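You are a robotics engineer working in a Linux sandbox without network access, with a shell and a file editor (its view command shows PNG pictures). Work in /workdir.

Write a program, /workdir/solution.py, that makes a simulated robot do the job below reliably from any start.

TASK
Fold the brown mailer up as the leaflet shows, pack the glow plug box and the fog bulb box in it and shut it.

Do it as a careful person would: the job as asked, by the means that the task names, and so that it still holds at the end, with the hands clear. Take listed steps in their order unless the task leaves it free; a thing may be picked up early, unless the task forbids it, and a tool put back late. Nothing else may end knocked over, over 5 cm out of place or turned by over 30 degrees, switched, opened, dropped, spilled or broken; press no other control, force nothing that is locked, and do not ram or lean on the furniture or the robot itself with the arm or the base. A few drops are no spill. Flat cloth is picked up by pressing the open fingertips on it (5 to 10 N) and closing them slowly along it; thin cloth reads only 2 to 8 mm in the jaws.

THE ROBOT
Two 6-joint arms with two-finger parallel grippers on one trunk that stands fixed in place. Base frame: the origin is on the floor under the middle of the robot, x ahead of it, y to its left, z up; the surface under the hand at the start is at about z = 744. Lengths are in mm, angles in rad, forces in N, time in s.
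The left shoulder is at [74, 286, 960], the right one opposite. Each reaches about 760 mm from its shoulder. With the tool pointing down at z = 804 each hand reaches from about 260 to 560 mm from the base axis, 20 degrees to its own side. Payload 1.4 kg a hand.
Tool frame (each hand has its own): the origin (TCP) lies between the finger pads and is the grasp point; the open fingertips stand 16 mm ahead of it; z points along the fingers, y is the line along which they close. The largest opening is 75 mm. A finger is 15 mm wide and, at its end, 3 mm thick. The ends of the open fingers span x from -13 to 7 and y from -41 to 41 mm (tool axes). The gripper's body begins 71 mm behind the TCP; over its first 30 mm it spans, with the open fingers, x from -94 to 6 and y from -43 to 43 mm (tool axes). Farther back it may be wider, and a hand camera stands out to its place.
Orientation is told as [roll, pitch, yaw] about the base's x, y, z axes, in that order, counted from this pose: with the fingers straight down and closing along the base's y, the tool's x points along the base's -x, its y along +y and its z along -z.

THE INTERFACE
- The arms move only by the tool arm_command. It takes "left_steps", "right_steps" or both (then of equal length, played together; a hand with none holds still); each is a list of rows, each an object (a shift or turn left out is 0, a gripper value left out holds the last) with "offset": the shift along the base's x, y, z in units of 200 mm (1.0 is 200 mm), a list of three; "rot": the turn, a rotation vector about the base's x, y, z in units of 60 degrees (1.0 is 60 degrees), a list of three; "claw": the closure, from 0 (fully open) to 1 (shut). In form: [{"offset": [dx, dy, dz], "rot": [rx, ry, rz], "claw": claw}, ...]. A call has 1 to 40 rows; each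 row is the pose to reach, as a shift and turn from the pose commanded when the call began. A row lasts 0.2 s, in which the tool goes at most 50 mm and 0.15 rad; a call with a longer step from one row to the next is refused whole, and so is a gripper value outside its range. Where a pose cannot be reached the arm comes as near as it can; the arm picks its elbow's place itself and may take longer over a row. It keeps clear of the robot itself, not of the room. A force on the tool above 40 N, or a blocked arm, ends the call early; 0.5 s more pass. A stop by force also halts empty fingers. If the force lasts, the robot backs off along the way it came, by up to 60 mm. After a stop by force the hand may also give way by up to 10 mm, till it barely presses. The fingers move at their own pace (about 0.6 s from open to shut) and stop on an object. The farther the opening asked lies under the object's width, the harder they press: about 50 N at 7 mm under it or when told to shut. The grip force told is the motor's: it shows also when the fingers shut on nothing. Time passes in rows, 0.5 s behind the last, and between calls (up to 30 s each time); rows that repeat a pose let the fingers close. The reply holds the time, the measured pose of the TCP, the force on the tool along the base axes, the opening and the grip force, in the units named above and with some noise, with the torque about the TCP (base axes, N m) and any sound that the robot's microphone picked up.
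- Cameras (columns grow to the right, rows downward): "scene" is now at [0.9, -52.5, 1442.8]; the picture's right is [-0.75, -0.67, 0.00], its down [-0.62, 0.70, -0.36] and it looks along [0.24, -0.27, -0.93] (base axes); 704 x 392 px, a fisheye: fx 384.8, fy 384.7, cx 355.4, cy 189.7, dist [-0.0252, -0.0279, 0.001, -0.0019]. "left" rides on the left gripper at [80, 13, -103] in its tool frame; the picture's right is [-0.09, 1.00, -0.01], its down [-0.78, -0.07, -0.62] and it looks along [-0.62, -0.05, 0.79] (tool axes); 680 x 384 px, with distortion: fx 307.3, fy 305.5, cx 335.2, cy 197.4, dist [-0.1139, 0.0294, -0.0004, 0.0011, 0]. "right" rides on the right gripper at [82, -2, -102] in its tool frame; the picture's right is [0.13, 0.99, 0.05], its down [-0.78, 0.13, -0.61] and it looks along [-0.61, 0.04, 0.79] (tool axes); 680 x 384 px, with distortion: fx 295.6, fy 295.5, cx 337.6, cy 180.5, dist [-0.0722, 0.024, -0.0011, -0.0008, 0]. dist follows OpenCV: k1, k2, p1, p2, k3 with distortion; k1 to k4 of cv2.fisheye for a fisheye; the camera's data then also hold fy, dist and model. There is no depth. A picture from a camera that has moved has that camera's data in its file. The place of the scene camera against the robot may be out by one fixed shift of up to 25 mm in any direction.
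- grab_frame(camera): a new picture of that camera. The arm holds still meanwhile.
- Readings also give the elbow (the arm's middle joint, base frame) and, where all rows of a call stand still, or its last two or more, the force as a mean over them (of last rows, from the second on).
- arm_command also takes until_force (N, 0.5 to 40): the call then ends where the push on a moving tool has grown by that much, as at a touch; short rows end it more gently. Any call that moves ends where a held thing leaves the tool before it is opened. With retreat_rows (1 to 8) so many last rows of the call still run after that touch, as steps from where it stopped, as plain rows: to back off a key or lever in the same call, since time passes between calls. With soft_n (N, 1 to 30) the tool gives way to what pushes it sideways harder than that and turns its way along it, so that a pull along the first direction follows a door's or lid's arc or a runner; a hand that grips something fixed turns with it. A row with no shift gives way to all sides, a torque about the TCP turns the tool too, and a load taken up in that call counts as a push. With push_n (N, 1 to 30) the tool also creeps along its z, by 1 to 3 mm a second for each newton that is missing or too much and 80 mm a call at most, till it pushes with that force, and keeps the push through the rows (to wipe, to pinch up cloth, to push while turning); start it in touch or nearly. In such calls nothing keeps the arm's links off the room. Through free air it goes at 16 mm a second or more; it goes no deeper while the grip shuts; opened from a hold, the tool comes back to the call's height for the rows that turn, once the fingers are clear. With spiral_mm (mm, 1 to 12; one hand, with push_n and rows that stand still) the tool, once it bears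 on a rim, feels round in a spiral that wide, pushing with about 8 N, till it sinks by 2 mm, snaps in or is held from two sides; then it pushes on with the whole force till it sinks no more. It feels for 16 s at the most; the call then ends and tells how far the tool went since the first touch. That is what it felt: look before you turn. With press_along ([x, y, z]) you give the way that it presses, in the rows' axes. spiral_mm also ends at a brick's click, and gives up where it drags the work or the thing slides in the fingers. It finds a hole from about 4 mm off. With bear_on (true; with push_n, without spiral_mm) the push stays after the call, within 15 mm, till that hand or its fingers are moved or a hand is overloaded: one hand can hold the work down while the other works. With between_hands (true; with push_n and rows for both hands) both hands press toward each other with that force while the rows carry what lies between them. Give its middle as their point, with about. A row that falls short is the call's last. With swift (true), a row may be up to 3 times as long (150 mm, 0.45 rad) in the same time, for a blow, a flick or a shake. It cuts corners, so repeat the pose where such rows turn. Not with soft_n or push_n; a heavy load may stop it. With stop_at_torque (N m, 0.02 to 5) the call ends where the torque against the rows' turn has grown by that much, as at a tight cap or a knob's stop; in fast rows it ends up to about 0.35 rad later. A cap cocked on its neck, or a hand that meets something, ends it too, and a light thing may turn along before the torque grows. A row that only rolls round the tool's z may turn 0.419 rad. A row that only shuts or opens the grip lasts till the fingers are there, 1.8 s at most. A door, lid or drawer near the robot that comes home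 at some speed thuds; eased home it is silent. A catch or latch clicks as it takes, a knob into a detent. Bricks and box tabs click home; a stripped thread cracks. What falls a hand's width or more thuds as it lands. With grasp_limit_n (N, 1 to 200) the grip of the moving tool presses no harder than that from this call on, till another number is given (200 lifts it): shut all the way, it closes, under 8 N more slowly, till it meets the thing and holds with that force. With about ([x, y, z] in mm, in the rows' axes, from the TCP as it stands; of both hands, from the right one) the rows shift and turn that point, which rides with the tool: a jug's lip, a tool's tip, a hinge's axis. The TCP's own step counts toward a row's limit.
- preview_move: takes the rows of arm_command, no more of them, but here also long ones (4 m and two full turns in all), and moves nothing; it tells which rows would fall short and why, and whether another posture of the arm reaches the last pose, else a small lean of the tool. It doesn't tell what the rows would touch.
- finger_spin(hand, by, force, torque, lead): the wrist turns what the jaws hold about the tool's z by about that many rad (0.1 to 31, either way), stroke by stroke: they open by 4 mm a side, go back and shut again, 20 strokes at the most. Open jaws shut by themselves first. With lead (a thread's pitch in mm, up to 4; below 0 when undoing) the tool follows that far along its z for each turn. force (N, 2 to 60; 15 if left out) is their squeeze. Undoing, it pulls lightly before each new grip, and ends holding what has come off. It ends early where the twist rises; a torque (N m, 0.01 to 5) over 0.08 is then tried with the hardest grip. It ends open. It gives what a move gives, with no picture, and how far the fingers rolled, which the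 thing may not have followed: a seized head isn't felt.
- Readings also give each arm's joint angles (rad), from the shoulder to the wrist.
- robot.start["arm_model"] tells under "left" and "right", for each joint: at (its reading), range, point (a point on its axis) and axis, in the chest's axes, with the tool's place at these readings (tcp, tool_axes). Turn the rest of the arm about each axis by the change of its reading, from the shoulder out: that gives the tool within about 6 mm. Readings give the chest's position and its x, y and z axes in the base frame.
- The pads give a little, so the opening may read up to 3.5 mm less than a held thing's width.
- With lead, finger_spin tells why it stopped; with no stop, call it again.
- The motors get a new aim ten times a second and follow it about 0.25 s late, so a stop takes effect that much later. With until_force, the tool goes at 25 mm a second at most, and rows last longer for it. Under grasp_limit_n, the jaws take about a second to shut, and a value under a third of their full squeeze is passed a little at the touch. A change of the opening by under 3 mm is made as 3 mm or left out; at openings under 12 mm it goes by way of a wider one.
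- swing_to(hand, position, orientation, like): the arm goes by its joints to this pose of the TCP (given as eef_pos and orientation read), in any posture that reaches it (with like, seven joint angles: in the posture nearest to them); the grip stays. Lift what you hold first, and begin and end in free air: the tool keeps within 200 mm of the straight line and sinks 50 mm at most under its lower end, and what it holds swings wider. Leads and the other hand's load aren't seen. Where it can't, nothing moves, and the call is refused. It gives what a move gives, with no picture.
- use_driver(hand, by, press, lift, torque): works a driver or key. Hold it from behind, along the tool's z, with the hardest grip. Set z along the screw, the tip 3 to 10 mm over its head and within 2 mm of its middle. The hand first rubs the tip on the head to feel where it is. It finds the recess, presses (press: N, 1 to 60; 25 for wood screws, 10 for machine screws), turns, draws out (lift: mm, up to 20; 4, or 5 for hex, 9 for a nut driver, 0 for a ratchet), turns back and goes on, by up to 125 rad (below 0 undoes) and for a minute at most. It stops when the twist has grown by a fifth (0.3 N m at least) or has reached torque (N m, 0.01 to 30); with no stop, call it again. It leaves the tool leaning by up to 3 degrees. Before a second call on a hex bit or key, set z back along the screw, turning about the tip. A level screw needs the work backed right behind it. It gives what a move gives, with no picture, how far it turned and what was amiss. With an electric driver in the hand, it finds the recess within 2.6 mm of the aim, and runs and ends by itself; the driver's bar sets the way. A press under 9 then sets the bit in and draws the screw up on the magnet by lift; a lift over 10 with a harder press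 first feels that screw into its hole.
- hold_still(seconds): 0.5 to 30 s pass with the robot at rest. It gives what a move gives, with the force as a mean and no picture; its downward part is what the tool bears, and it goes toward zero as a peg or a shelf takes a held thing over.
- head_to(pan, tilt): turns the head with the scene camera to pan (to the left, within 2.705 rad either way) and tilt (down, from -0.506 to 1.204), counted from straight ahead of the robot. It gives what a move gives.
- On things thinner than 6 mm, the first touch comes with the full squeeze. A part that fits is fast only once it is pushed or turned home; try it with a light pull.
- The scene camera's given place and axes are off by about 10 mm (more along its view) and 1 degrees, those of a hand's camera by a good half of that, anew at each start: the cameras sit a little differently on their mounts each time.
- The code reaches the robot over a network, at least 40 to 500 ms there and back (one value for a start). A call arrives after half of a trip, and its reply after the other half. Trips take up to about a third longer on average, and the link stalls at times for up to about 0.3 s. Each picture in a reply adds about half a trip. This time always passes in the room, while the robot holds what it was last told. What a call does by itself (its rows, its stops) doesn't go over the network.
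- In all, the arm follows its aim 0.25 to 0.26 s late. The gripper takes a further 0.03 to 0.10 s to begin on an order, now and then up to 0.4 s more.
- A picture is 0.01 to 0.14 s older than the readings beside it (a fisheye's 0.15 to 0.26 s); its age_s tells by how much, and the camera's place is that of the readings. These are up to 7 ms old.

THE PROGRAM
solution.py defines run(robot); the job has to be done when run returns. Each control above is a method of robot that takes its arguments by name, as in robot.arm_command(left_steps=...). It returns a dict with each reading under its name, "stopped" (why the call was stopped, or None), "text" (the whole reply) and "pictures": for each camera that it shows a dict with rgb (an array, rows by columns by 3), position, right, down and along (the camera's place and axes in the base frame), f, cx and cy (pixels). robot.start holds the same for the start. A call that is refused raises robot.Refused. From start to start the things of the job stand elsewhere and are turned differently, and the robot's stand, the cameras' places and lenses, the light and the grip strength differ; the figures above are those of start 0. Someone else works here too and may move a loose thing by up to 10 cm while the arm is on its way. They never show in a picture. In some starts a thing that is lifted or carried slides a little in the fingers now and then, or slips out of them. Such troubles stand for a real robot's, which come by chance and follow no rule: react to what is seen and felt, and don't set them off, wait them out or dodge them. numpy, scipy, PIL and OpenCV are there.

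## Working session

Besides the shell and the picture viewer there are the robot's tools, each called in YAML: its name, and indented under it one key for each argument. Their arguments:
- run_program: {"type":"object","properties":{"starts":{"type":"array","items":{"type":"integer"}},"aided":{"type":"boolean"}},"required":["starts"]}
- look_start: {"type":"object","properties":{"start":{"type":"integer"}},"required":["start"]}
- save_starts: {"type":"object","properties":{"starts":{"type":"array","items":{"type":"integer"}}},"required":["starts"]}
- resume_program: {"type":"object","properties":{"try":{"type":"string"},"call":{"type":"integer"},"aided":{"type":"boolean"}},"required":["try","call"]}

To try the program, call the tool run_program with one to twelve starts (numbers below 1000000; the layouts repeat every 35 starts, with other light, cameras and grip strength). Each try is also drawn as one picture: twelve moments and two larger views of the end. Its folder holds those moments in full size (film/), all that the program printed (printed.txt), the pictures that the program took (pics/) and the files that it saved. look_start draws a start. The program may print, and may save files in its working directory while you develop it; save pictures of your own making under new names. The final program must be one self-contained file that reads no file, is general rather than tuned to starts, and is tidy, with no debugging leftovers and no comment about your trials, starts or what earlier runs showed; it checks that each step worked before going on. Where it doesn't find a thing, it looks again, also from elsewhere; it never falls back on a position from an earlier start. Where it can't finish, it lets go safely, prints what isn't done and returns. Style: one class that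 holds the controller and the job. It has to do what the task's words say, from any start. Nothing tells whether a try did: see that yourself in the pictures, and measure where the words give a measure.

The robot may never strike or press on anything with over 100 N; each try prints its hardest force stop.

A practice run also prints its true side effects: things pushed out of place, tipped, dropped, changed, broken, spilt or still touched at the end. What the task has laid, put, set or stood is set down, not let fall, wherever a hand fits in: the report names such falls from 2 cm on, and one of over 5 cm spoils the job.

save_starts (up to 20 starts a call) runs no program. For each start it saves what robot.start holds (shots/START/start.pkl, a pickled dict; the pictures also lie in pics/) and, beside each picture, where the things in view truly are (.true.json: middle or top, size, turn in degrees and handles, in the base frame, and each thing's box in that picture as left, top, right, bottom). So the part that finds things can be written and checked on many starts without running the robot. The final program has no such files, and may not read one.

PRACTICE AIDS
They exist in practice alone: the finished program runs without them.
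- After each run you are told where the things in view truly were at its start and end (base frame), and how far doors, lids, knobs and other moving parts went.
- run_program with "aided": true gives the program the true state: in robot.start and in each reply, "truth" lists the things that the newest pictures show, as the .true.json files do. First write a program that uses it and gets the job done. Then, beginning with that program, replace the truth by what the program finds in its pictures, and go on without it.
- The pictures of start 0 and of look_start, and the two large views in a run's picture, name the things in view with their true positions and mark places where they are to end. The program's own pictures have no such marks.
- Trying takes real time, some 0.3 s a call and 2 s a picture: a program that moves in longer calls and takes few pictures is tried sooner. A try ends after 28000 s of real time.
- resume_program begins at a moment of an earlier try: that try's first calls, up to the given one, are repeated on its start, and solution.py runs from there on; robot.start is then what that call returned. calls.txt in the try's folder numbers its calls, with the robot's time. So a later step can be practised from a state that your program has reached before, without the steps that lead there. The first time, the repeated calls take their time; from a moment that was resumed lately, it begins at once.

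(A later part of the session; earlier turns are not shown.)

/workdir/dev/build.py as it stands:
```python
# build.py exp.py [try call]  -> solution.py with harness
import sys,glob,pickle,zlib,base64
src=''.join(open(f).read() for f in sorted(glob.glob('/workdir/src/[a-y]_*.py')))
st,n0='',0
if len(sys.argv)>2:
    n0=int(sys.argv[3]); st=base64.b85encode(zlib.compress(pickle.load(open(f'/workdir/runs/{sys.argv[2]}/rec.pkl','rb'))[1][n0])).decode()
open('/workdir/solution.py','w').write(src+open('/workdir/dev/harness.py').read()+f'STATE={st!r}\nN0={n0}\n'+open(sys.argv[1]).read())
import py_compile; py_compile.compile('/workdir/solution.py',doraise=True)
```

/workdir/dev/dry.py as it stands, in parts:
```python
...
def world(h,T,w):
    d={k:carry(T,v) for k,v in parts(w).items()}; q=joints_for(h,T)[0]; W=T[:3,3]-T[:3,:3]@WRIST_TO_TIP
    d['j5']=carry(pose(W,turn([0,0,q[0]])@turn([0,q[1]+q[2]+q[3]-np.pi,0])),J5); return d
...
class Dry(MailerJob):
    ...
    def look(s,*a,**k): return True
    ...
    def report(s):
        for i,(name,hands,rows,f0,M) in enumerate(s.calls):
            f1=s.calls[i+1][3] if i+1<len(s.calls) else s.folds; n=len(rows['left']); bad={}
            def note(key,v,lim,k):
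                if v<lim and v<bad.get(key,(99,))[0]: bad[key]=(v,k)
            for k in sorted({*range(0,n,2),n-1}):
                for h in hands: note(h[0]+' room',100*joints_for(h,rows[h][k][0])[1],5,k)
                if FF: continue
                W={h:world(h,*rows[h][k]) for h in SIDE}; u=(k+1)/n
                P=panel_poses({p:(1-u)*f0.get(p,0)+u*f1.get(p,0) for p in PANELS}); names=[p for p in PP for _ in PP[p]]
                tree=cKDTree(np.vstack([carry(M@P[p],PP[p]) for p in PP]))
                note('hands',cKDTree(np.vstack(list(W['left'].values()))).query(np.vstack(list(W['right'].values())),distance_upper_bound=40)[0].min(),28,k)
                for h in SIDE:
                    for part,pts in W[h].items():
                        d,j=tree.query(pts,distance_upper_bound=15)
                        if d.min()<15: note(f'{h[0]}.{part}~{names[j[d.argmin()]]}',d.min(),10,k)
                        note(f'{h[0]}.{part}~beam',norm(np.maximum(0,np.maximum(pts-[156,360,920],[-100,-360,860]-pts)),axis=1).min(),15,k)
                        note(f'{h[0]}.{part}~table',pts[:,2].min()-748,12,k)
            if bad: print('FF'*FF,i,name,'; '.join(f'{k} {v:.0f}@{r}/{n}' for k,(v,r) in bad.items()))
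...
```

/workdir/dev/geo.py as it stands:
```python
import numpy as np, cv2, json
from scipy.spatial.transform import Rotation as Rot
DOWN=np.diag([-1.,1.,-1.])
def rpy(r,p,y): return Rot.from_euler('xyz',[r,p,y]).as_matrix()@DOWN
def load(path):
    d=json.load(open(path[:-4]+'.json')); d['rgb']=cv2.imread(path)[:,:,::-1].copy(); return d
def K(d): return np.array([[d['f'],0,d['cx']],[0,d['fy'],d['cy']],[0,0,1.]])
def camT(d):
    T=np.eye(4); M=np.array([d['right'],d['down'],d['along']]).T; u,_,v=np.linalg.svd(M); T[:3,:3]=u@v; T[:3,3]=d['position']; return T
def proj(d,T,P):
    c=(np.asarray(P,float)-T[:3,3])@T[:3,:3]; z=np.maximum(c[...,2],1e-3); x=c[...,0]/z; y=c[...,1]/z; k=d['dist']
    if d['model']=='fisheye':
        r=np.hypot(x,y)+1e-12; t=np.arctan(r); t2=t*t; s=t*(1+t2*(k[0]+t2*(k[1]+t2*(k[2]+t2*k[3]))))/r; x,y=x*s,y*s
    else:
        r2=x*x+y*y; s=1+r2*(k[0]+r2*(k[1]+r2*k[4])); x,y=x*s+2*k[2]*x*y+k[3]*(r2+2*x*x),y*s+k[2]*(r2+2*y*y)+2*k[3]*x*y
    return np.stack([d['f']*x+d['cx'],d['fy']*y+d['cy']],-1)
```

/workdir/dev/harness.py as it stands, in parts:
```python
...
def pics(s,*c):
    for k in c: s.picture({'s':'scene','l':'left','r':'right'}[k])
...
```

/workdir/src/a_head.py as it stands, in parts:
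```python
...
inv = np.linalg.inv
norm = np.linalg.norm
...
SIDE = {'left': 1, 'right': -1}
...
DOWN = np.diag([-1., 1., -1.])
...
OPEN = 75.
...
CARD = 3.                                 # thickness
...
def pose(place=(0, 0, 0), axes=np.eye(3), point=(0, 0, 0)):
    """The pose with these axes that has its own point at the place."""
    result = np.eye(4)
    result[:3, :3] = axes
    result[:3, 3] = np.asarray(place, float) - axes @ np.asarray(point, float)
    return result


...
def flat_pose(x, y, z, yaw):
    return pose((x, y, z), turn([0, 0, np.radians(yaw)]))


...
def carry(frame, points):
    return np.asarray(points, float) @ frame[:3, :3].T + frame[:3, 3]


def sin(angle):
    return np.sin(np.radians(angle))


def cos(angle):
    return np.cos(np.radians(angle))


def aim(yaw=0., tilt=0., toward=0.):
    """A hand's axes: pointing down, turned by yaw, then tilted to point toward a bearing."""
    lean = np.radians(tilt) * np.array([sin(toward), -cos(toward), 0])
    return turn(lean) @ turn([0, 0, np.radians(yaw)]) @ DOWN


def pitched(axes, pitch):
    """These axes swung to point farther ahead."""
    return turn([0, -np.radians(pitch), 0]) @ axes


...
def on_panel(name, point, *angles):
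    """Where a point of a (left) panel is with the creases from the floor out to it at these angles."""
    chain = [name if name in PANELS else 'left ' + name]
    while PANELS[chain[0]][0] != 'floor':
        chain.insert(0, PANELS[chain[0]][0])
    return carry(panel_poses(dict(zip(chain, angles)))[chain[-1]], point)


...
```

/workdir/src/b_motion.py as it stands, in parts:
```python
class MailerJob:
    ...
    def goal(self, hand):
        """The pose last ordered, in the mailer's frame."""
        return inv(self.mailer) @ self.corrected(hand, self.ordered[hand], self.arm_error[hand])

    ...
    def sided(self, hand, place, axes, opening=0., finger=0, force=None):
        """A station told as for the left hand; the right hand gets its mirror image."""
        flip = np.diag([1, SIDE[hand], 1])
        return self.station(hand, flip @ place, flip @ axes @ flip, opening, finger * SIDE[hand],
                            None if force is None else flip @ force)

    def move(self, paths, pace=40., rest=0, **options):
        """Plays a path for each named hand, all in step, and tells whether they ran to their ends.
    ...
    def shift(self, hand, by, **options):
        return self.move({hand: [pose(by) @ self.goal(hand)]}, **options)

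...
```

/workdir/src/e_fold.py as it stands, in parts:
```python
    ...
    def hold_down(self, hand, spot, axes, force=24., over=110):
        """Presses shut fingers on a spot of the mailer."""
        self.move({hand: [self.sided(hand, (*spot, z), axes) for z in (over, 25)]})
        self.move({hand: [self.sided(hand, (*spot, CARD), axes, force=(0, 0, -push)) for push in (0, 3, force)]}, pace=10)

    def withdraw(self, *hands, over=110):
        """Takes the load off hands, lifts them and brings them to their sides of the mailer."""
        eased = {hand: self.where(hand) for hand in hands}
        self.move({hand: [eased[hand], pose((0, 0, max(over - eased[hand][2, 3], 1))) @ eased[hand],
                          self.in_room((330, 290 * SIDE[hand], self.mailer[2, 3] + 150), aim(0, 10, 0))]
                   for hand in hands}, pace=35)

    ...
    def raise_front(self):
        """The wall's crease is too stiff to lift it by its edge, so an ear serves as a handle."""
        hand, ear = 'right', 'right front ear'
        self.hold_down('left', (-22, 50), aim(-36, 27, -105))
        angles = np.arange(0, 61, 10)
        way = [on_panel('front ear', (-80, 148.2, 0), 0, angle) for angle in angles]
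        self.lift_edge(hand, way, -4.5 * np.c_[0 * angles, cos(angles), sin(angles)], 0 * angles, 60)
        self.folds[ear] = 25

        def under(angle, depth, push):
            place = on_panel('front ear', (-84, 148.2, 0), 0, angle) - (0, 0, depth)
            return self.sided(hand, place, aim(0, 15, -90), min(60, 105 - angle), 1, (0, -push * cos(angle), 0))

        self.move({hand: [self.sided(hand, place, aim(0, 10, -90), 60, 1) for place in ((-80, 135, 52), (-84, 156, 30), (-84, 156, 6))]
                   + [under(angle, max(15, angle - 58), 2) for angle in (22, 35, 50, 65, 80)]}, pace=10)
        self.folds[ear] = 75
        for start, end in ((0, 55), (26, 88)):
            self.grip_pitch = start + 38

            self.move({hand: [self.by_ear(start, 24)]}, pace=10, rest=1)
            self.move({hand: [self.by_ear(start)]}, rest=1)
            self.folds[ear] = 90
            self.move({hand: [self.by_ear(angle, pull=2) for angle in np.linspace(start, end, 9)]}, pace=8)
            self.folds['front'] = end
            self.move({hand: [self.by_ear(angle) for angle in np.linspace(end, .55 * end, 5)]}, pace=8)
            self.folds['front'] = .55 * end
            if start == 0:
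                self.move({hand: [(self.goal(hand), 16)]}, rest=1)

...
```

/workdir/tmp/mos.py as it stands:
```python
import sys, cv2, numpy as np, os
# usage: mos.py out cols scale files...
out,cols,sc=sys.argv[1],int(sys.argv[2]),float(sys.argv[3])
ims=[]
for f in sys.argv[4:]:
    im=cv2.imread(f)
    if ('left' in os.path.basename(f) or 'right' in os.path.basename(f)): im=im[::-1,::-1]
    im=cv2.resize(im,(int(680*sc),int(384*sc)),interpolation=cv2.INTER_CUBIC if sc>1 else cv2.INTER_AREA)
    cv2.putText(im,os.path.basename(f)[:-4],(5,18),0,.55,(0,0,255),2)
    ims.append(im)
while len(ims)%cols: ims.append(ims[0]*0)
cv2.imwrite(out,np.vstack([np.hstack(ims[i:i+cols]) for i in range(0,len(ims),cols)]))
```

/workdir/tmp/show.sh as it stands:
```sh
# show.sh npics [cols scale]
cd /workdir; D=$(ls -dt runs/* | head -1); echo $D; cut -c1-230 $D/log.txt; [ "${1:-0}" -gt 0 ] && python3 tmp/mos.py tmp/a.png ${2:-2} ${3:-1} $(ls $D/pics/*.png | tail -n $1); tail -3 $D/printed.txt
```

```bash
cd /workdir && python3 - <<'E'
s=open('src/e_fold.py').read()
i=s.index("        for start, end in ((0, 55), (26, 88)):")
s=s[:i]+'''        for start, end, rest in ((0, 57, 25), (24, 82, 42)):
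            self.grip_ear(start, 40)
            self.move({hand: [self.by_ear(angle, pull=2) for angle in np.linspace(start, end, 9)]}, pace=10)
            self.folds['front'] = end
            self.move({hand: [self.by_ear(angle) for angle in np.linspace(end, rest, 5)]}, pace=10)
            self.folds['front'] = rest

    def grip_ear(self, angle, pitch):
        self.move({'right': [(self.goal('right'), 24)]})
        self.grip_pitch = angle + pitch
        self.move({'right': [self.by_ear(angle, 24)] * 2 + [self.by_ear(angle)]}, pace=15, rest=1)
        self.folds['right front ear'] = 90

    def by_ear(self, angle, opening=0., pull=0.):
        """The right hand's station at the front ear, with the front wall at an angle to the table."""
        return self.sided('right', on_panel('front', (-80, 96, 17), angle), aim(0, self.grip_pitch - angle, 0), opening,
                          force=(pull * sin(angle), 0, pull * cos(angle)))

    def under_flap(self, angle, bend=0., push=0., off=(0, 0, 0)):
        """The left hand's station with its lower finger under the side of the tuck flap."""
        axes = aim(0, 62, -90)
        place = on_panel('flap', (236, 83, -8 * sin(angle + bend)), angle, bend) + 22 * axes[:, 2] + off
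        return self.sided('left', place, axes, OPEN, 1, push * np.array([-sin(angle), 0, cos(angle)]))

    def raise_back(self):
        """Rocks the blank up by its ear to get a finger under the tuck flap, then lifts lid and back wall."""
        self.grip_ear(40, 10)
        self.withdraw('left')
        self.move({'left': [self.under_flap(6, off=(0, 34, z)) for z in (70, 0)]}, pace=30)
        self.move({'right': [self.by_ear(angle) for angle in (30, 20, 12)]}, pace=10)
        self.move({'left': [self.under_flap(6)]}, pace=15)
        self.move({'right': [self.by_ear(angle) for angle in (20, 30)] + [self.by_ear(30, 24)]}, pace=10)
        self.move({'right': [(pose(by) @ self.goal('right'), 60) for by in ((0, -14, 0), (-10, -14, 55))]}, pace=20)
        self.folds['right front ear'] = 51
        self.hold_down('right', (-12, 25), aim(-85, 24, -25), 20)
        self.move({'left': [self.under_flap(angle, min(12, angle - 5), 1.5) for angle in range(10, 81, 5)]}, pace=16)
        self.folds.update(back=80, lid=13)
        self.move({'left': [self.under_flap(*both) for both in ((70, 8), (60, 5), (50, 2), (40, 0), (32, 0))]
                   + [self.under_flap(32, off=(0, 70, 0))]}, pace=12)
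        self.folds.update(back=42, lid=0)
        self.withdraw('left', over=150)
        self.withdraw('right')

    def by_wall(self, hand, angle, opening=0., off=0., up=0.):
        """A hand's station at the front wall, on its own side of the mailer."""
        axes = pitched(aim(-90, 22, -90), 90 - angle)
        return self.sided(hand, on_panel('front', (-82, 60, CARD / 2 - off), angle) - up * axes[:, 2], axes, opening)

    def grip_front(self, hand, angle):
        """Takes hold of the front wall and sets it to an angle."""
        start = max(self.folds['front'], 58)
        off = 30 * sin(start - self.folds['front'])
        self.move({hand: [self.by_wall(hand, start, 44, off, up) for up in (100, 45)]})
        self.move({hand: [self.by_wall(hand, start, 44, off, 4)] * 2 + [self.by_wall(hand, start, 22, off / 2, 2), self.by_wall(hand, start)]},
                  pace=14, rest=1)
        self.folds['front'] = start
        self.turn_front(hand, angle)

    def turn_front(self, hand, angle):
        self.move({hand: [self.by_wall(hand, step) for step in np.linspace(self.folds['front'], angle, 4)]}, pace=10)
        self.folds['front'] = angle

    def release_front(self, hand, angle=56):
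        self.turn_front(hand, angle)
        self.move({hand: [self.by_wall(hand, angle, 30, 3, up) for up in (0, 0, 0, 70)]}, pace=25)
        self.withdraw(hand)

    def carry_mailer(self, hand, target):
        """Takes the mailer that a hand holds along the table to a pose."""
        self.move({hand: [inv(self.mailer) @ target @ self.goal(hand)]}, pace=12)
        self.mailer = target

    def set_back(self):
        """Bends the back wall far over, so that it springs back to about upright."""
        def behind(angle, bend, push=0., off=(0, 0, 0)):
            axes = aim(0, 66, -90)
            thick = np.interp(angle + bend, (0, 90, 150), (8, 8, 5))
            place = on_panel('flap', (236, 83, -thick), angle, bend) + 22 * axes[:, 2] + off
            return self.sided('left', place + (0, 0, np.interp(angle, (80, 120), (0, 8))), axes,
                              force=push * np.array([-sin(angle), 0, cos(angle)]))

        self.hold_down('right', (-5, 146), aim(0, 24, -75))
        start = self.folds['back'] - 10
        self.move({'left': [behind(start, 0, off=(0, y, 0)) for y in (90, 0)]}, pace=30)
        for _ in range(3):
            self.move({'left': [behind(angle, min(14, (angle - start) / 3), 1.5) for angle in np.linspace(start, 139, 14)]}, pace=20)
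            self.folds.update(back=139, lid=14)
            self.move({'left': [behind(angle, (angle - 70) / 5) for angle in np.linspace(135, 68, 9)]}, pace=12)
            self.folds.update(back=80, lid=0)
            start = 68
        self.shift('left', (0, 90, 0), pace=25)
        self.withdraw(*SIDE)

    # ---------------------------------------------------------------------------- ears and sides
    def fold_ear(self, hand, wall):
        """Bends an ear far over with shut fingers, so that it springs back to about square."""
        def behind(angle, push=0., up=0.):
            point = (72 if wall == 'back' else -72, 134, -7)
            place, ahead = (on_panel(wall + ' ear', point, self.folds[wall], angle + more) for more in (0, 1))
            lean, pitch = (np.interp(angle, (0, 40, 90, 140), values) for values in
                           (((40, 38, 26, 20), (8, 20, 32, 36)) if wall == 'back' else ((20,) * 4, (24,) * 4)))
            axes = pitched(aim(0, lean, -90), pitch)
            return self.sided(hand, place - up * axes[:, 2], axes, force=push * (ahead - place) / norm(ahead - place))

        ear = f'{hand} {wall} ear'
        start = self.folds.get(ear, 0) - 20
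        self.move({hand: [behind(start, up=up) for up in (110, 50)]})
        self.move({hand: [behind(start)] + [behind(angle, 1.5) for angle in np.linspace(start + 10, 140, 12)]}, pace=10)
        self.folds[ear] = 138
        self.move({hand: [behind(angle) for angle in np.linspace(135, 55, 12)]}, pace=10)
        self.folds[ear] = 72
        self.move({hand: [behind(55, up=80)]})
'''
open('src/e_fold.py','w').write(s)
E
python3 dev/dry.py 335,395 32 "{}" "s.raise_front(); s.raise_back(); s.grip_front('right',88); s.carry_mailer('right',flat_pose(400,0,748,0)); s.release_front('right'); s.set_back(); s.grip_front('right',80); s.fold_ear('left','back'); s.fold_ear('left','front')" | grep -v 'l.cam~beam 12@[0-9/]*$'
```

```text
X 335.0
 9 raise_front l.cam~beam 12@0/26; r.cam~beam 12@4/26
 10 raise_front l.cam~beam 12@0/14; r.finger~right front ear 7@6/14
 17 withdraw l.cam~beam 3@2/13
 21 raise_back r.cam~beam 11@2/9
 39 set_back l room 4@2/28; r.body~right wing 9@22/28
 40 set_back r.body~right wing 9@6/27
 41 set_back r.body~right wing 9@14/22
 42 set_back r.body~right wing 9@6/27
 43 set_back r.body~right wing 9@14/22
 44 set_back r.body~right wing 9@6/27
 54 fold_ear l.cam~beam 0@6/7
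 55 fold_ear l.cam~beam 3@0/18
FF 39 set_back l room 4@2/28
X 395.0
 9 raise_front r.finger~right front ear 10@18/26
 10 raise_front r.finger~right front ear 7@6/14
 13 raise_front r room 0@24/26
 39 set_back l room 4@2/28; r.body~right wing 9@22/28
 40 set_back r.body~right wing 9@6/27
 41 set_back r.body~right wing 9@14/22
 42 set_back r.body~right wing 9@6/27
 43 set_back r.body~right wing 9@14/22
 44 set_back r.body~right wing 9@6/27
 54 fold_ear l.cam~beam 0@6/7
 55 fold_ear l.cam~beam 3@0/18
FF 39 set_back l room 4@2/28
```

```bash
cd /workdir && python3 - <<'E'
s=open('src/e_fold.py').read()
s=s.replace("((0, 57, 25), (24, 82, 42)):\n            self.grip_ear(start, 40)","((0, 50, 22), (21, 71, 36), (35, 85, 45)):\n            self.grip_ear(start, 37)")
s=s.replace("self.grip_ear(40, 10)","self.grip_ear(44, 4)")
s=s.replace("aim(0, 24, -75))","aim(0, 32, -75))")
s=s.replace("((20,) * 4, (24,) * 4)","((20,) * 4, (0, 10, 26, 26))")
open('src/e_fold.py','w').write(s)
E
python3 dev/dry.py 345,395 32 "{}" "s.raise_front(); s.raise_back(); s.grip_front('right',88); s.carry_mailer('right',flat_pose(400,0,748,0)); s.release_front('right'); s.set_back(); s.grip_front('right',80); s.fold_ear('left','back'); s.fold_ear('left','front')" | grep -v 'l.cam~beam 12@[0-9/]*$'
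cat > tmp/e.py <<'E'
class Dev(MailerJob):
    def main(s):
        s.look(); s.raise_front(); s.raise_back(); s.look(); s.grip_front('right',88); s.pics('s'); s.carry_mailer('right',flat_pose(405,0,s.mailer[2,3],0)); s.release_front('right'); s.look(); s.set_back(); s.look()
        s.grip_front('right',80); s.look(); s.fold_ear('left','back'); s.fold_ear('left','front'); s.withdraw('left'); s.look()
E
python3 dev/build.py tmp/e.py 038_start10 80
```

```text
X 345.0
 9 raise_front r.finger~right front ear 9@12/18
 10 raise_front r.finger~right front ear 7@4/14
 21 withdraw l.cam~beam 13@2/13
 43 set_back l room 4@2/28
FF 43 set_back l room 4@2/28
X 395.0
 9 raise_front r.finger~right front ear 9@12/18
 10 raise_front r.finger~right front ear 6@4/14
 43 set_back l room 4@2/28
FF 43 set_back l room 4@2/28
```

resume_program:
  try: "038_start10"
  call: 80
  aided: true

```text
start 10: the program ran to its end; ended at 341 s after 70 calls; force stops 0; side effects: none; picture: runs/044_start10/film.png
truly, at the start (base frame, mm): brown mailer middle [429.0, -73.0, 749.0], turned -90.0 degrees; glow plug box middle [341.0, -331.0, 760.0], turned 115.0 degrees; brown mailer inside top [433.0, -73.0, 751.0], turned -90.0 degrees; fog bulb box middle [407.0, 386.0, 761.0], turned -118.0 degrees; brown mailer right front ear middle [348.0, -193.0, 749.0], turned to -0.0 degrees (shut 90.0, open 0.0); brown mailer left front ear middle [347.0, 46.0, 749.0], turned to -0.0 degrees (shut 90.0, open 0.0); brown mailer right outer wall middle [430.0, -198.0, 749.0], turned to -0.0 degrees (shut 90.0, open 0.0); brown mailer right wall top middle [430.0, -228.0, 749.0], turned to 0.0 degrees (shut 90.0, open 0.0); brown mailer right inner wall middle [430.0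, -258.0, 749.0], turned to 0.0 degrees (shut 90.0, open 0.0); brown mailer left inner wall middle [429.0, 111.0, 749.0], turned to 0.0 degrees (shut 90.0, open 0.0); brown mailer left wall top middle [429.0, 81.0, 749.0], turned to 0.0 degrees (shut 90.0, open 0.0); brown mailer left outer wall middle [429.0, 52.0, 749.0], turned to -0.0 degrees (shut 90.0, open 0.0); brown mailer front wall middle [347.0, -74.0, 749.0], turned to 0.0 degrees (shut 90.0, open 0.0); brown mailer right back ear middle [511.0, -193.0, 749.0], turned to 0.0 degrees (shut 90.0, open 0.0); brown mailer left back ear middle [511.0, 46.0, 749.0], turned to 0.0 degrees (shut 90.0, open 0.0); brown mailer back wall middle [512.0, -73.0, 749.0], turned to -0.0 degrees (shut 90.0, open 0.0)
truly, at the end (base frame, mm): brown mailer middle [376.0, -70.0, 749.0], turned -48.0 degrees; glow plug box middle [341.0, -331.0, 760.0], turned 115.0 degrees; brown mailer inside top [379.0, -68.0, 751.0], turned -48.0 degrees; fog bulb box middle [407.0, 386.0, 761.0], turned -118.0 degrees; brown mailer left back ear middle [342.0, 60.0, 774.0], turned to 1.4 degrees (shut 90.0, open 0.0); brown mailer front wall middle [317.0, -123.0, 763.0], turned to 30.6 degrees (shut 90.0, open 0.0); brown mailer left wall top middle [273.0, 45.0, 749.0], turned to 0.4 degrees (shut 90.0, open 0.0); brown mailer left inner wall middle [254.0, 67.0, 750.0], turned to -0.0 degrees (shut 90.0, open 0.0); brown mailer left lid wing middle [363.0, 60.0, 857.0], turned to 0.8 degrees (shut 90.0, open 0.0); brown mailer left outer wall middle [293.0, 23.0, 749.0], turned to -0.0 degrees (shut 90.0, open 0.0); brown mailer back wall middle [423.0, -29.0, 775.0], turned to 76.9 degrees (shut 90.0, open 0.0); brown mailer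 left front ear middle [238.0, -33.0, 762.0], turned to 0.0 degrees (shut 90.0, open 0.0); brown mailer lid middle [434.0, -19.0, 855.0], turned to 4.1 degrees (shut 90.0, open 0.0); brown mailer right front ear middle [399.0, -198.0, 779.0], turned to 52.0 degrees (shut 90.0, open 0.0); brown mailer right outer wall middle [460.0, -163.0, 749.0], turned to 0.0 degrees (shut 90.0, open 0.0); brown mailer right back ear middle [503.0, -118.0, 774.0], turned to -1.3 degrees (shut 90.0, open 0.0)
truly, parts that move: brown mailer right front ear turns from 90 (shut) to 0 (open) degrees: -0 at the start, -0 to 90.6 on the way, 52 at the end; brown mailer left front ear turns from 90 (shut) to 0 (open) degrees: -0 at the start, -0 to -0 on the way, 0 at the end; brown mailer right outer wall turns from 90 (shut) to 0 (open) degrees: -0 at the start, -0.1 to 0.5 on the way, 0 at the end; brown mailer right wall top turns from 90 (shut) to 0 (open) degrees: 0 at the start, 0 to 0.6 on the way, 0.6 at the end; brown mailer right inner wall turns from 90 (shut) to 0 (open) degrees: 0 at the start, 0 to 0 on the way, -0 at the end; brown mailer left inner wall turns from 90 (shut) to 0 (open) degrees: 0 at the start, 0 to 0 on the way, -0 at the end; brown mailer left wall top turns from 90 (shut) to 0 (open) degrees: 0 at the start, 0 to 0.4 on the way, 0.4 at the end; brown mailer left outer wall turns from 90 (shut) to 0 (open) degrees: -0 at the start, -0 to 0.4 on the way, -0 at the end
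```

```bash
cd /workdir && sh tmp/show.sh 6 2 0.8 | tail -n +15
```

```text
95 r(-43 -96 29) e(-9.2 -0.1 2.7) F(-4 -3 -2) w2 M(-9 0 2|-0/0) F=70 rfe=90
96 r(-68 -96 30) e(-1.9 -0.0 0.1) F(0 -0 4) w2 M(-9 0 2|-0/0) F=35 rfe=90
97 r(-68 -96 30) e(-1.8 0.1 0.1) F(1 -0 -0) w24 M(-9 0 2|-0/0) F=35 rfe=78
98 r(-68 -96 32) e(-2.4 0.4 -1.6) F(-0 2 0) w2 M(-9 0 2|-0/0) F=30 rfe=90
99 r(-36 -96 26) e(-10.6 -0.3 3.6) F(-5 -3 -0) w2 M(-9 0 2|-0/0) F=80 rfe=91
100 r(-63 -96 32) e(-2.7 -0.1 -0.8) F(-2 0 -4) w2 M(-9 0 2|-0/0) F=40 rfe=90
101 r(-63 -96 32) e(-2.2 0.4 -0.3) F(-1 -1 -1) w24 M(-9 0 2|-0/0) F=40 rfe=78
102 r(-64 -96 29) e(0.2 -0.5 0.5) F(1 1 3) w2 M(-9 0 2|-0/0) F=40 rfe=90
103 l(111 268 150) e(-0.0 -1.6 -0.3) F(-0 -1 -1) w0 M(-9 0 2|-0/0) F=40 rfe=90
104 l(234 80 43) e(0.1 1.0 -0.1) F(-1 1 2) w75 M(-9 0 2|-0/0) F=40 rfe=90
105 r(-77 -96 25) e(-0.9 0.3 -1.0) F(-1 0 -1) w2 M(-13 0 16|-0/14) F=22 rfe=90
106 l(234 46 43) e(-1.3 -0.0 1.6) F(-2 0 1) w75 M(-12 1 16|-0/14) F=22 rfe=90
107 r(-71 -96 29) e(-0.5 -0.1 0.5) F(-2 0 2) w24 M(-16 4 6|-1/4) F=33 rfe=73
108 r(-81 -110 84) e(0.1 -0.9 -1.9) F(-0 0 -1) w60 M(-16 4 6|-1/4) F=33 rfe=52
109 r(-12 -26 27) e(-3.2 -2.1 -0.0) F(-1 -0 0) w0 M(-17 5 6|-1/4) F=33 rfe=52
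110 r(-61 -29 -20) e(39.3 -0.1 19.4) F(-3 -2 24) w0 M(-17 4 2|-1/0) B=4 F=33 L=3 rfe=52
111 l(63 46 207) e(2.3 0.2 -2.5) F(3 2 -1) w75 M(-17 4 2|-1/0) B=80 F=33 L=10 rfe=52
112 l(210 116 117) e(1.1 0.5 -3.0) F(0 -0 -1) w75 M(-17 4 2|-1/0) B=35 F=33 rfe=52
113 l(111 268 150) e(0.5 -1.9 -0.1) F(2 1 0) w75 M(-17 4 2|-1/0) B=35 F=33 rfe=52
114 r(-190 -228 150) e(0.3 -1.2 -0.4) F(-2 0 -0) w0 M(-19 4 2|-1/0) rfe=52
116 r(-98 -78 70) e(-1.2 0.4 -0.1) F(-0 -0 1) w45 M(-9 1 2|0/0) B=35 F=33 rfe=52
117 r(-70 -61 27) e(0.7 0.7 1.2) F(-1 -1 0) w0 M(11 8 2|3/0) B=33 F=30 rfe=52
118 r(-57 -61 30) e(0.2 -0.9 0.4) F(-2 -1 1) w0 M(10 8 2|3/0) B=33 F=30 rfe=52
120 r(-45 -46 30) e(-2.1 -0.0 -1.3) F(1 1 0) w0 M(10 8 2|3/0) B=33 F=30 rfe=52
121 r(-70 -61 26) e(-1.2 -0.1 -0.1) F(0 -0 1) w0 M(-36 13 2|33/0) B=33 F=30 rfe=52
122 r(-109 -88 87) e(-0.2 1.4 -0.3) F(-0 0 -2) w30 M(-42 12 2|31/0) B=31 F=30 rfe=52
123 r(-75 -290 150) e(-0.3 -1.7 0.0) F(-2 -0 1) w30 M(-42 12 2|31/0) rfe=52
125 r(-6 -146 27) e(-1.3 -1.2 1.3) F(-2 1 1) w0 M(-8 1 2|0/0) B=31 F=30 rfe=52
126 r(-10 -180 -28) e(1.6 29.2 28.2) F(0 0 27) w0 M(-9 0 2|0/0) B=31 F=30 rfe=52
127 l(212 63 82) e(-1.8 0.3 0.6) F(-1 0 1) w0 M(-9 0 3|0/0) B=33 F=30 rfe=52
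128 l(-98 66 97) e(2.3 -2.9 6.1) F(1 0 1) w0 M(-9 0 2|0/0) F=30 L=16 rbe=-3 rfe=52
129 l(132 63 158) e(1.7 -0.9 0.4) F(-2 0 1) w0 M(-9 0 2|0/0) B=70 F=30 L=3 rfe=52
130 l(-98 66 97) e(2.6 -2.9 5.5) F(0 1 2) w0 M(-9 0 2|0/0) F=30 L=16 rbe=-3 rfe=52
131 l(132 63 158) e(1.3 -0.5 0.9) F(-2 -0 0) w0 M(-9 0 2|0/0) B=75 F=30 L=4 rfe=52
132 l(-98 66 97) e(1.8 -3.0 5.1) F(1 -1 4) w0 M(-9 0 2|0/0) F=30 L=17 rbe=-3 rfe=52
133 l(132 63 158) e(1.8 -1.4 0.6) F(-2 -0 2) w0 M(-9 0 2|0/0) B=78 F=30 L=5 rfe=52
134 l(132 153 158) e(-0.4 0.4 -3.0) F(-0 0 -1) w0 M(-9 0 2|0/0) B=78 F=30 L=5 rfe=52
135 l(105 257 150) e(0.6 -2.0 -0.8) F(2 0 0) w0 r(-190 -242 150) e(-0.8 0.7 -0.2) F(2 0 2) w0 M(-10 1 2|-1/0) L=5 rfe=52
137 r(-93 -78 73) e(-2.3 -0.2 -0.9) F(0 0 1) w45 M(-9 1 2|-0/0) B=78 F=30 L=5 rfe=52
138 r(-70 -61 27) e(-1.2 0.1 0.1) F(-0 -0 2) w0 M(-9 1 2|-0/0) B=78 F=30 L=5 rfe=52
139 r(-61 -61 30) e(1.7 -1.4 1.1) F(-1 0 0) w0 M(-9 1 2|-0/0) B=78 F=30 L=5 rfe=52
141 l(75 160 53) e(-4.2 0.8 -0.9) F(-1 1 0) w0 M(-9 1 2|-1/0) B=78 F=30 rfe=52
142 l(30 65 32) e(-0.7 -1.8 0.6) F(-0 1 1) w0 M(-38 -76 2|11/0) B=77 F=31 L=4 rfe=52
143 l(32 124 27) e(-15.5 -27.1 3.9) F(1 -1 -2) w0 M(-38 -76 2|11/0) B=77 F=31 L=4 rfe=52 !! left hand out of reach, approached as far as the arm can: row 8 (row 8: the arm would meet the robot's body; short by 4.0 mm and 0.052 rad
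144 l(5 169 87) e(10.5 -73.0 -56.3) F(1 -1 -1) w0 M(-38 -76 2|11/0) B=77 F=31 L=4 rfe=52 !! left hand out of reach, approached as far as the arm can: row 1 (row 1: the arm would meet the robot's body; short by 37.0 mm and 0.122 ra
145 l(-82 146 39) e(98.0 -49.4 -7.9) F(1 -2 -1) w0 M(-38 -76 2|11/0) B=77 F=31 L=4 rfe=52 !! left hand out of reach, approached as far as the arm can: row 1 (row 1: the arm would meet the robot's body; short by 32.0 mm and 0.14 ra
146 l(-58 66 42) e(73.5 30.6 -10.9) F(1 -2 -1) w0 M(-38 -76 2|11/0) B=77 F=31 L=4 rfe=52 !! left hand out of reach, approached as far as the arm can: row 1 (row 1: the arm would meet the robot's body; short by 17.0 mm and 0.087 ra
147 l(-58 124 36) e(73.5 -27.8 -4.7) F(1 -0 -1) w0 M(-38 -76 2|11/0) B=77 F=31 L=4 rfe=52 !! left hand out of reach, approached as far as the arm can: row 1 (row 1: the arm would meet the robot's body; short by 12.0 mm and 0.07 ra
148 l(-77 152 108) e(92.7 -55.2 -77.3) F(1 -1 -2) w0 M(-38 -76 2|11/0) B=77 F=31 L=4 rfe=52 !! left hand out of reach, approached as far as the arm can: row 1 (row 1: the arm would meet the robot's body; short by 36.0 mm and 0.105
149 l(105 258 150) e(-89.2 -161.1 -119.1) F(0 -2 -2) w0 M(-38 -76 2|11/0) B=77 F=31 L=4 rfe=52 !! left hand out of reach, approached as far as the arm can: row 1 (row 1: the arm would meet the robot's body; short by 7.0 mm and 0.0
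t= 340.2
```

View /workdir/tmp/a.png

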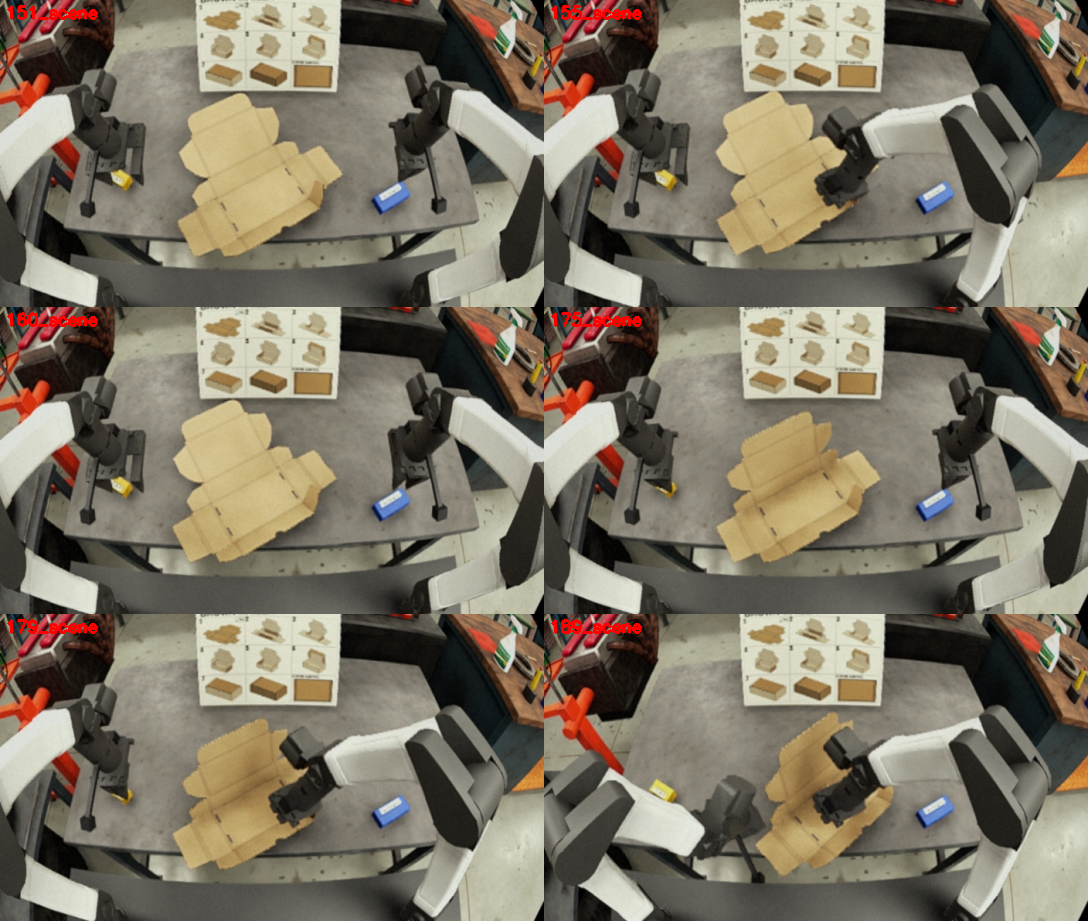

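```bash
cd /workdir
cat > tmp/t.py <<'E'
import sys,pickle; sys.argv=['x']; exec(open('dev/dry.py').read().split("if __name__")[0])
rec=pickle.load(open('runs/044_start10/rec.pkl','rb'))[0]
for r in rec:
    if r['n'] in (142,143,144,149):
        T=pose(r['left_eef_pos'],Rotation.from_euler('xyz',r['left_orientation']).as_matrix()@DOWN,(0,0,-16))
        print(r['n'],{k:(norm(np.maximum(0,np.maximum(p-[156,360,920],[-100,-360,860]-p)),axis=1).min().round(),) for k,p in world('left',T,0).items()},carry(T,(80,0,-119)).round())
E
python3 tmp/t.py
```

```text
142 {'finger': (np.float64(135.0),), 'body': (np.float64(105.0),), 'wrist': (np.float64(69.0),), 'cam': (np.float64(49.0),), 'j5': (np.float64(68.0),)} [225.  43. 822.]
143 {'finger': (np.float64(112.0),), 'body': (np.float64(84.0),), 'wrist': (np.float64(52.0),), 'cam': (np.float64(20.0),), 'j5': (np.float64(49.0),)} [196.  82. 829.]
144 {'finger': (np.float64(112.0),), 'body': (np.float64(84.0),), 'wrist': (np.float64(52.0),), 'cam': (np.float64(20.0),), 'j5': (np.float64(49.0),)} [196.  82. 829.]
149 {'finger': (np.float64(112.0),), 'body': (np.float64(84.0),), 'wrist': (np.float64(52.0),), 'cam': (np.float64(20.0),), 'j5': (np.float64(49.0),)} [196.  82. 829.]
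```

```bash
cd /workdir && cat tmp/top.py | head -40; python3 - <<'E'
import json,glob
f=sorted(glob.glob('/workdir/shots/3/pics/*scene*.true.json'))[0]
print([t['name'] for t in (lambda d:d if isinstance(d,list) else d.get('things',d))(json.load(open(f)))])
E
```

```text
import sys; sys.path.insert(0,'dev')
from geo import *
import pickle
ims=[]
for s in range(35):
    d=pickle.load(open(f'shots/{s}/start.pkl','rb')); p=d['pictures']['scene']
    m=[t for t in json.load(open(f'shots/{s}/pics/000_scene.true.json'))['things'] if t['name']=='brown mailer'][0]
    xs=1000-np.arange(190)*5.; ys=780-np.arange(312)*5.
    G=np.stack(np.broadcast_arrays(xs[:,None],ys[None],m['centre'][2]),-1)
    im=cv2.remap(cv2.GaussianBlur(p['rgb'][:,:,::-1],(0,0),.8),proj(p,camT(p),G).astype(np.float32),None,cv2.INTER_LINEAR)
    for x in range(200,801,100): cv2.line(im,(152,(1000-x)//5),(160,(1000-x)//5),(0,0,255))
    cv2.putText(im,str(s),(5,20),0,.7,(0,255,255),2); ims.append(im)
cv2.imwrite('tmp/a.png',np.vstack([np.hstack(ims[i:i+5]) for i in range(0,35,5)]))
['brown mailer', 'glow plug box', 'brown mailer inside', 'fog bulb box', 'brown mailer right front ear', 'brown mailer right outer wall', 'brown mailer right wall top', 'brown mailer right inner wall', 'brown mailer front wall', 'brown mailer left front ear', 'brown mailer right back ear', 'brown mailer back wall', 'brown mailer left wall top', 'brown mailer left inner wall', 'brown mailer left outer wall', 'brown mailer right lid wing']
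```

```bash
cd /workdir && sed -i 's/axis=1).min(),15,k)/axis=1).min(),30,k)/' dev/dry.py && python3 - <<'E'
s=open('src/e_fold.py').read()
s=s.replace("self.hold_down('left', (-22, 50), aim(-36, 27, -105))","self.hold_down('left', (-22, 60), aim(-105, 20, -110))")
i=s.index("    def by_wall("); j=s.index("    def turn_front(")
s=s[:i]+'''    def by_wall(self, hand, angle, opening=0., off=0., up=0.):
        """A hand's station at the front wall, on its own side of the mailer; off is the outer finger's distance."""
        axes = pitched(aim(-90, 22, -90), 90 - angle)
        place = on_panel('front', (-67, 60, 0), angle) - (off, 0, 0) - up * axes[:, 2]
        return self.sided(hand, place, axes, max(opening, CARD), -1)[0], opening

    def grip_front(self, hand, angle):
        """Takes hold of the front wall and sets it to an angle."""
        now = self.folds['front']
        start = max(now, 56)
        off = 14 + 53 * sin(start - now) / sin(start)
        self.move({hand: [self.by_wall(hand, start, 48, off, up) for up in (110, 55)]})
        self.move({hand: [self.by_wall(hand, start, 48, off), self.by_wall(hand, start, 26, off / 3),
                          self.by_wall(hand, start, 13), self.by_wall(hand, start)]}, pace=10, rest=1)
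        self.folds['front'] = start
        self.turn_front(hand, angle)

'''+s[j:]
s=s.replace("self.by_wall(hand, angle, 30, 3, up) for up in (0, 0, 0, 70)]}, pace=25)","self.by_wall(hand, angle, 40, 26, up) for up in (0, 0, 70)]}, pace=16)")
open('src/e_fold.py','w').write(s)
E
python3 dev/dry.py 335,395 32 "{}" "s.raise_front(); s.raise_back(); s.folds['front']=30; s.grip_front('right',88); s.carry_mailer('right',flat_pose(400,0,748,0)); s.release_front('right'); s.set_back(); s.grip_front('right',80); s.fold_ear('left','back'); s.fold_ear('left','front')" | cut -c1-150
```

```text
X 335.0
 9 raise_front r.cam~beam 10@2/18; r.finger~right front ear 9@12/18
 10 raise_front r.finger~right front ear 7@4/14
 13 raise_front r.cam~beam 11@2/18
 17 raise_front r.cam~beam 16@2/18
 20 grip_ear r.cam~beam 30@0/10
 23 raise_back r.cam~beam 29@12/13
 24 raise_back r.cam~beam 29@0/4
 25 raise_back r.cam~beam 13@2/9
 33 grip_front r.finger~beam 3@18/22; r.body~beam 4@21/22
 34 grip_front r.finger~beam 19@0/12; r.body~beam 13@0/12; r.j5~beam 28@4/12; r.finger~front 2@8/12
 35 turn_front r.finger~front 1@13/14
 36 carry_mailer r.finger~front 1@2/11
 37 turn_front r.finger~front 2@0/14; r.j5~beam 29@13/14
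 38 release_front r.wrist~beam 27@4/8; r.j5~beam 16@4/8; r.body~beam 17@6/8
 39 withdraw r.body~beam 15@0/19; r.wrist~beam 25@0/19; r.j5~beam 20@0/19; r.cam~beam 27@8/19
 43 set_back l room 4@2/28
 52 grip_front r.finger~front 2@10/11; r.j5~beam 29@10/11
 53 turn_front r.finger~front 1@10/11; r.j5~beam 29@0/11
 54 fold_ear r.finger~front 1@0/9
 55 fold_ear r.finger~front 1@0/24
 56 fold_ear r.finger~front 1@0/13
 57 fold_ear r.finger~front 1@0/3
 58 fold_ear r.finger~front 1@0/7
 59 fold_ear r.finger~front 1@0/24
 60 fold_ear r.finger~front 1@0/13
 61 fold_ear r.finger~front 1@0/3
FF 43 set_back l room 4@2/28
X 395.0
 9 raise_front r.finger~right front ear 9@12/18
 10 raise_front r.finger~right front ear 6@4/14
 34 grip_front r.finger~front 1@8/12
 35 turn_front r.finger~front 1@13/14
 36 carry_mailer r.finger~front 2@0/11
 37 turn_front r.finger~front 2@0/14; r.j5~beam 29@13/14
 38 release_front r.wrist~beam 27@4/8; r.j5~beam 16@4/8; r.body~beam 17@6/8
 39 withdraw r.body~beam 15@0/19; r.wrist~beam 25@0/19; r.j5~beam 20@0/19; r.cam~beam 27@8/19
 43 set_back l room 4@2/28
 52 grip_front r.finger~front 2@10/11; r.j5~beam 29@10/11
 53 turn_front r.finger~front 1@10/11; r.j5~beam 29@0/11
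 54 fold_ear r.finger~front 1@0/9
 55 fold_ear r.finger~front 1@0/24
 56 fold_ear r.finger~front 1@0/13
 57 fold_ear r.finger~front 1@0/3
 58 fold_ear r.finger~front 1@0/7
 59 fold_ear r.finger~front 1@0/24
 60 fold_ear r.finger~front 1@0/13
 61 fold_ear r.finger~front 1@0/3
FF 43 set_back l room 4@2/28
```

```bash
cd /workdir && python3 tmp/top.py
```

```text
(no output)
```

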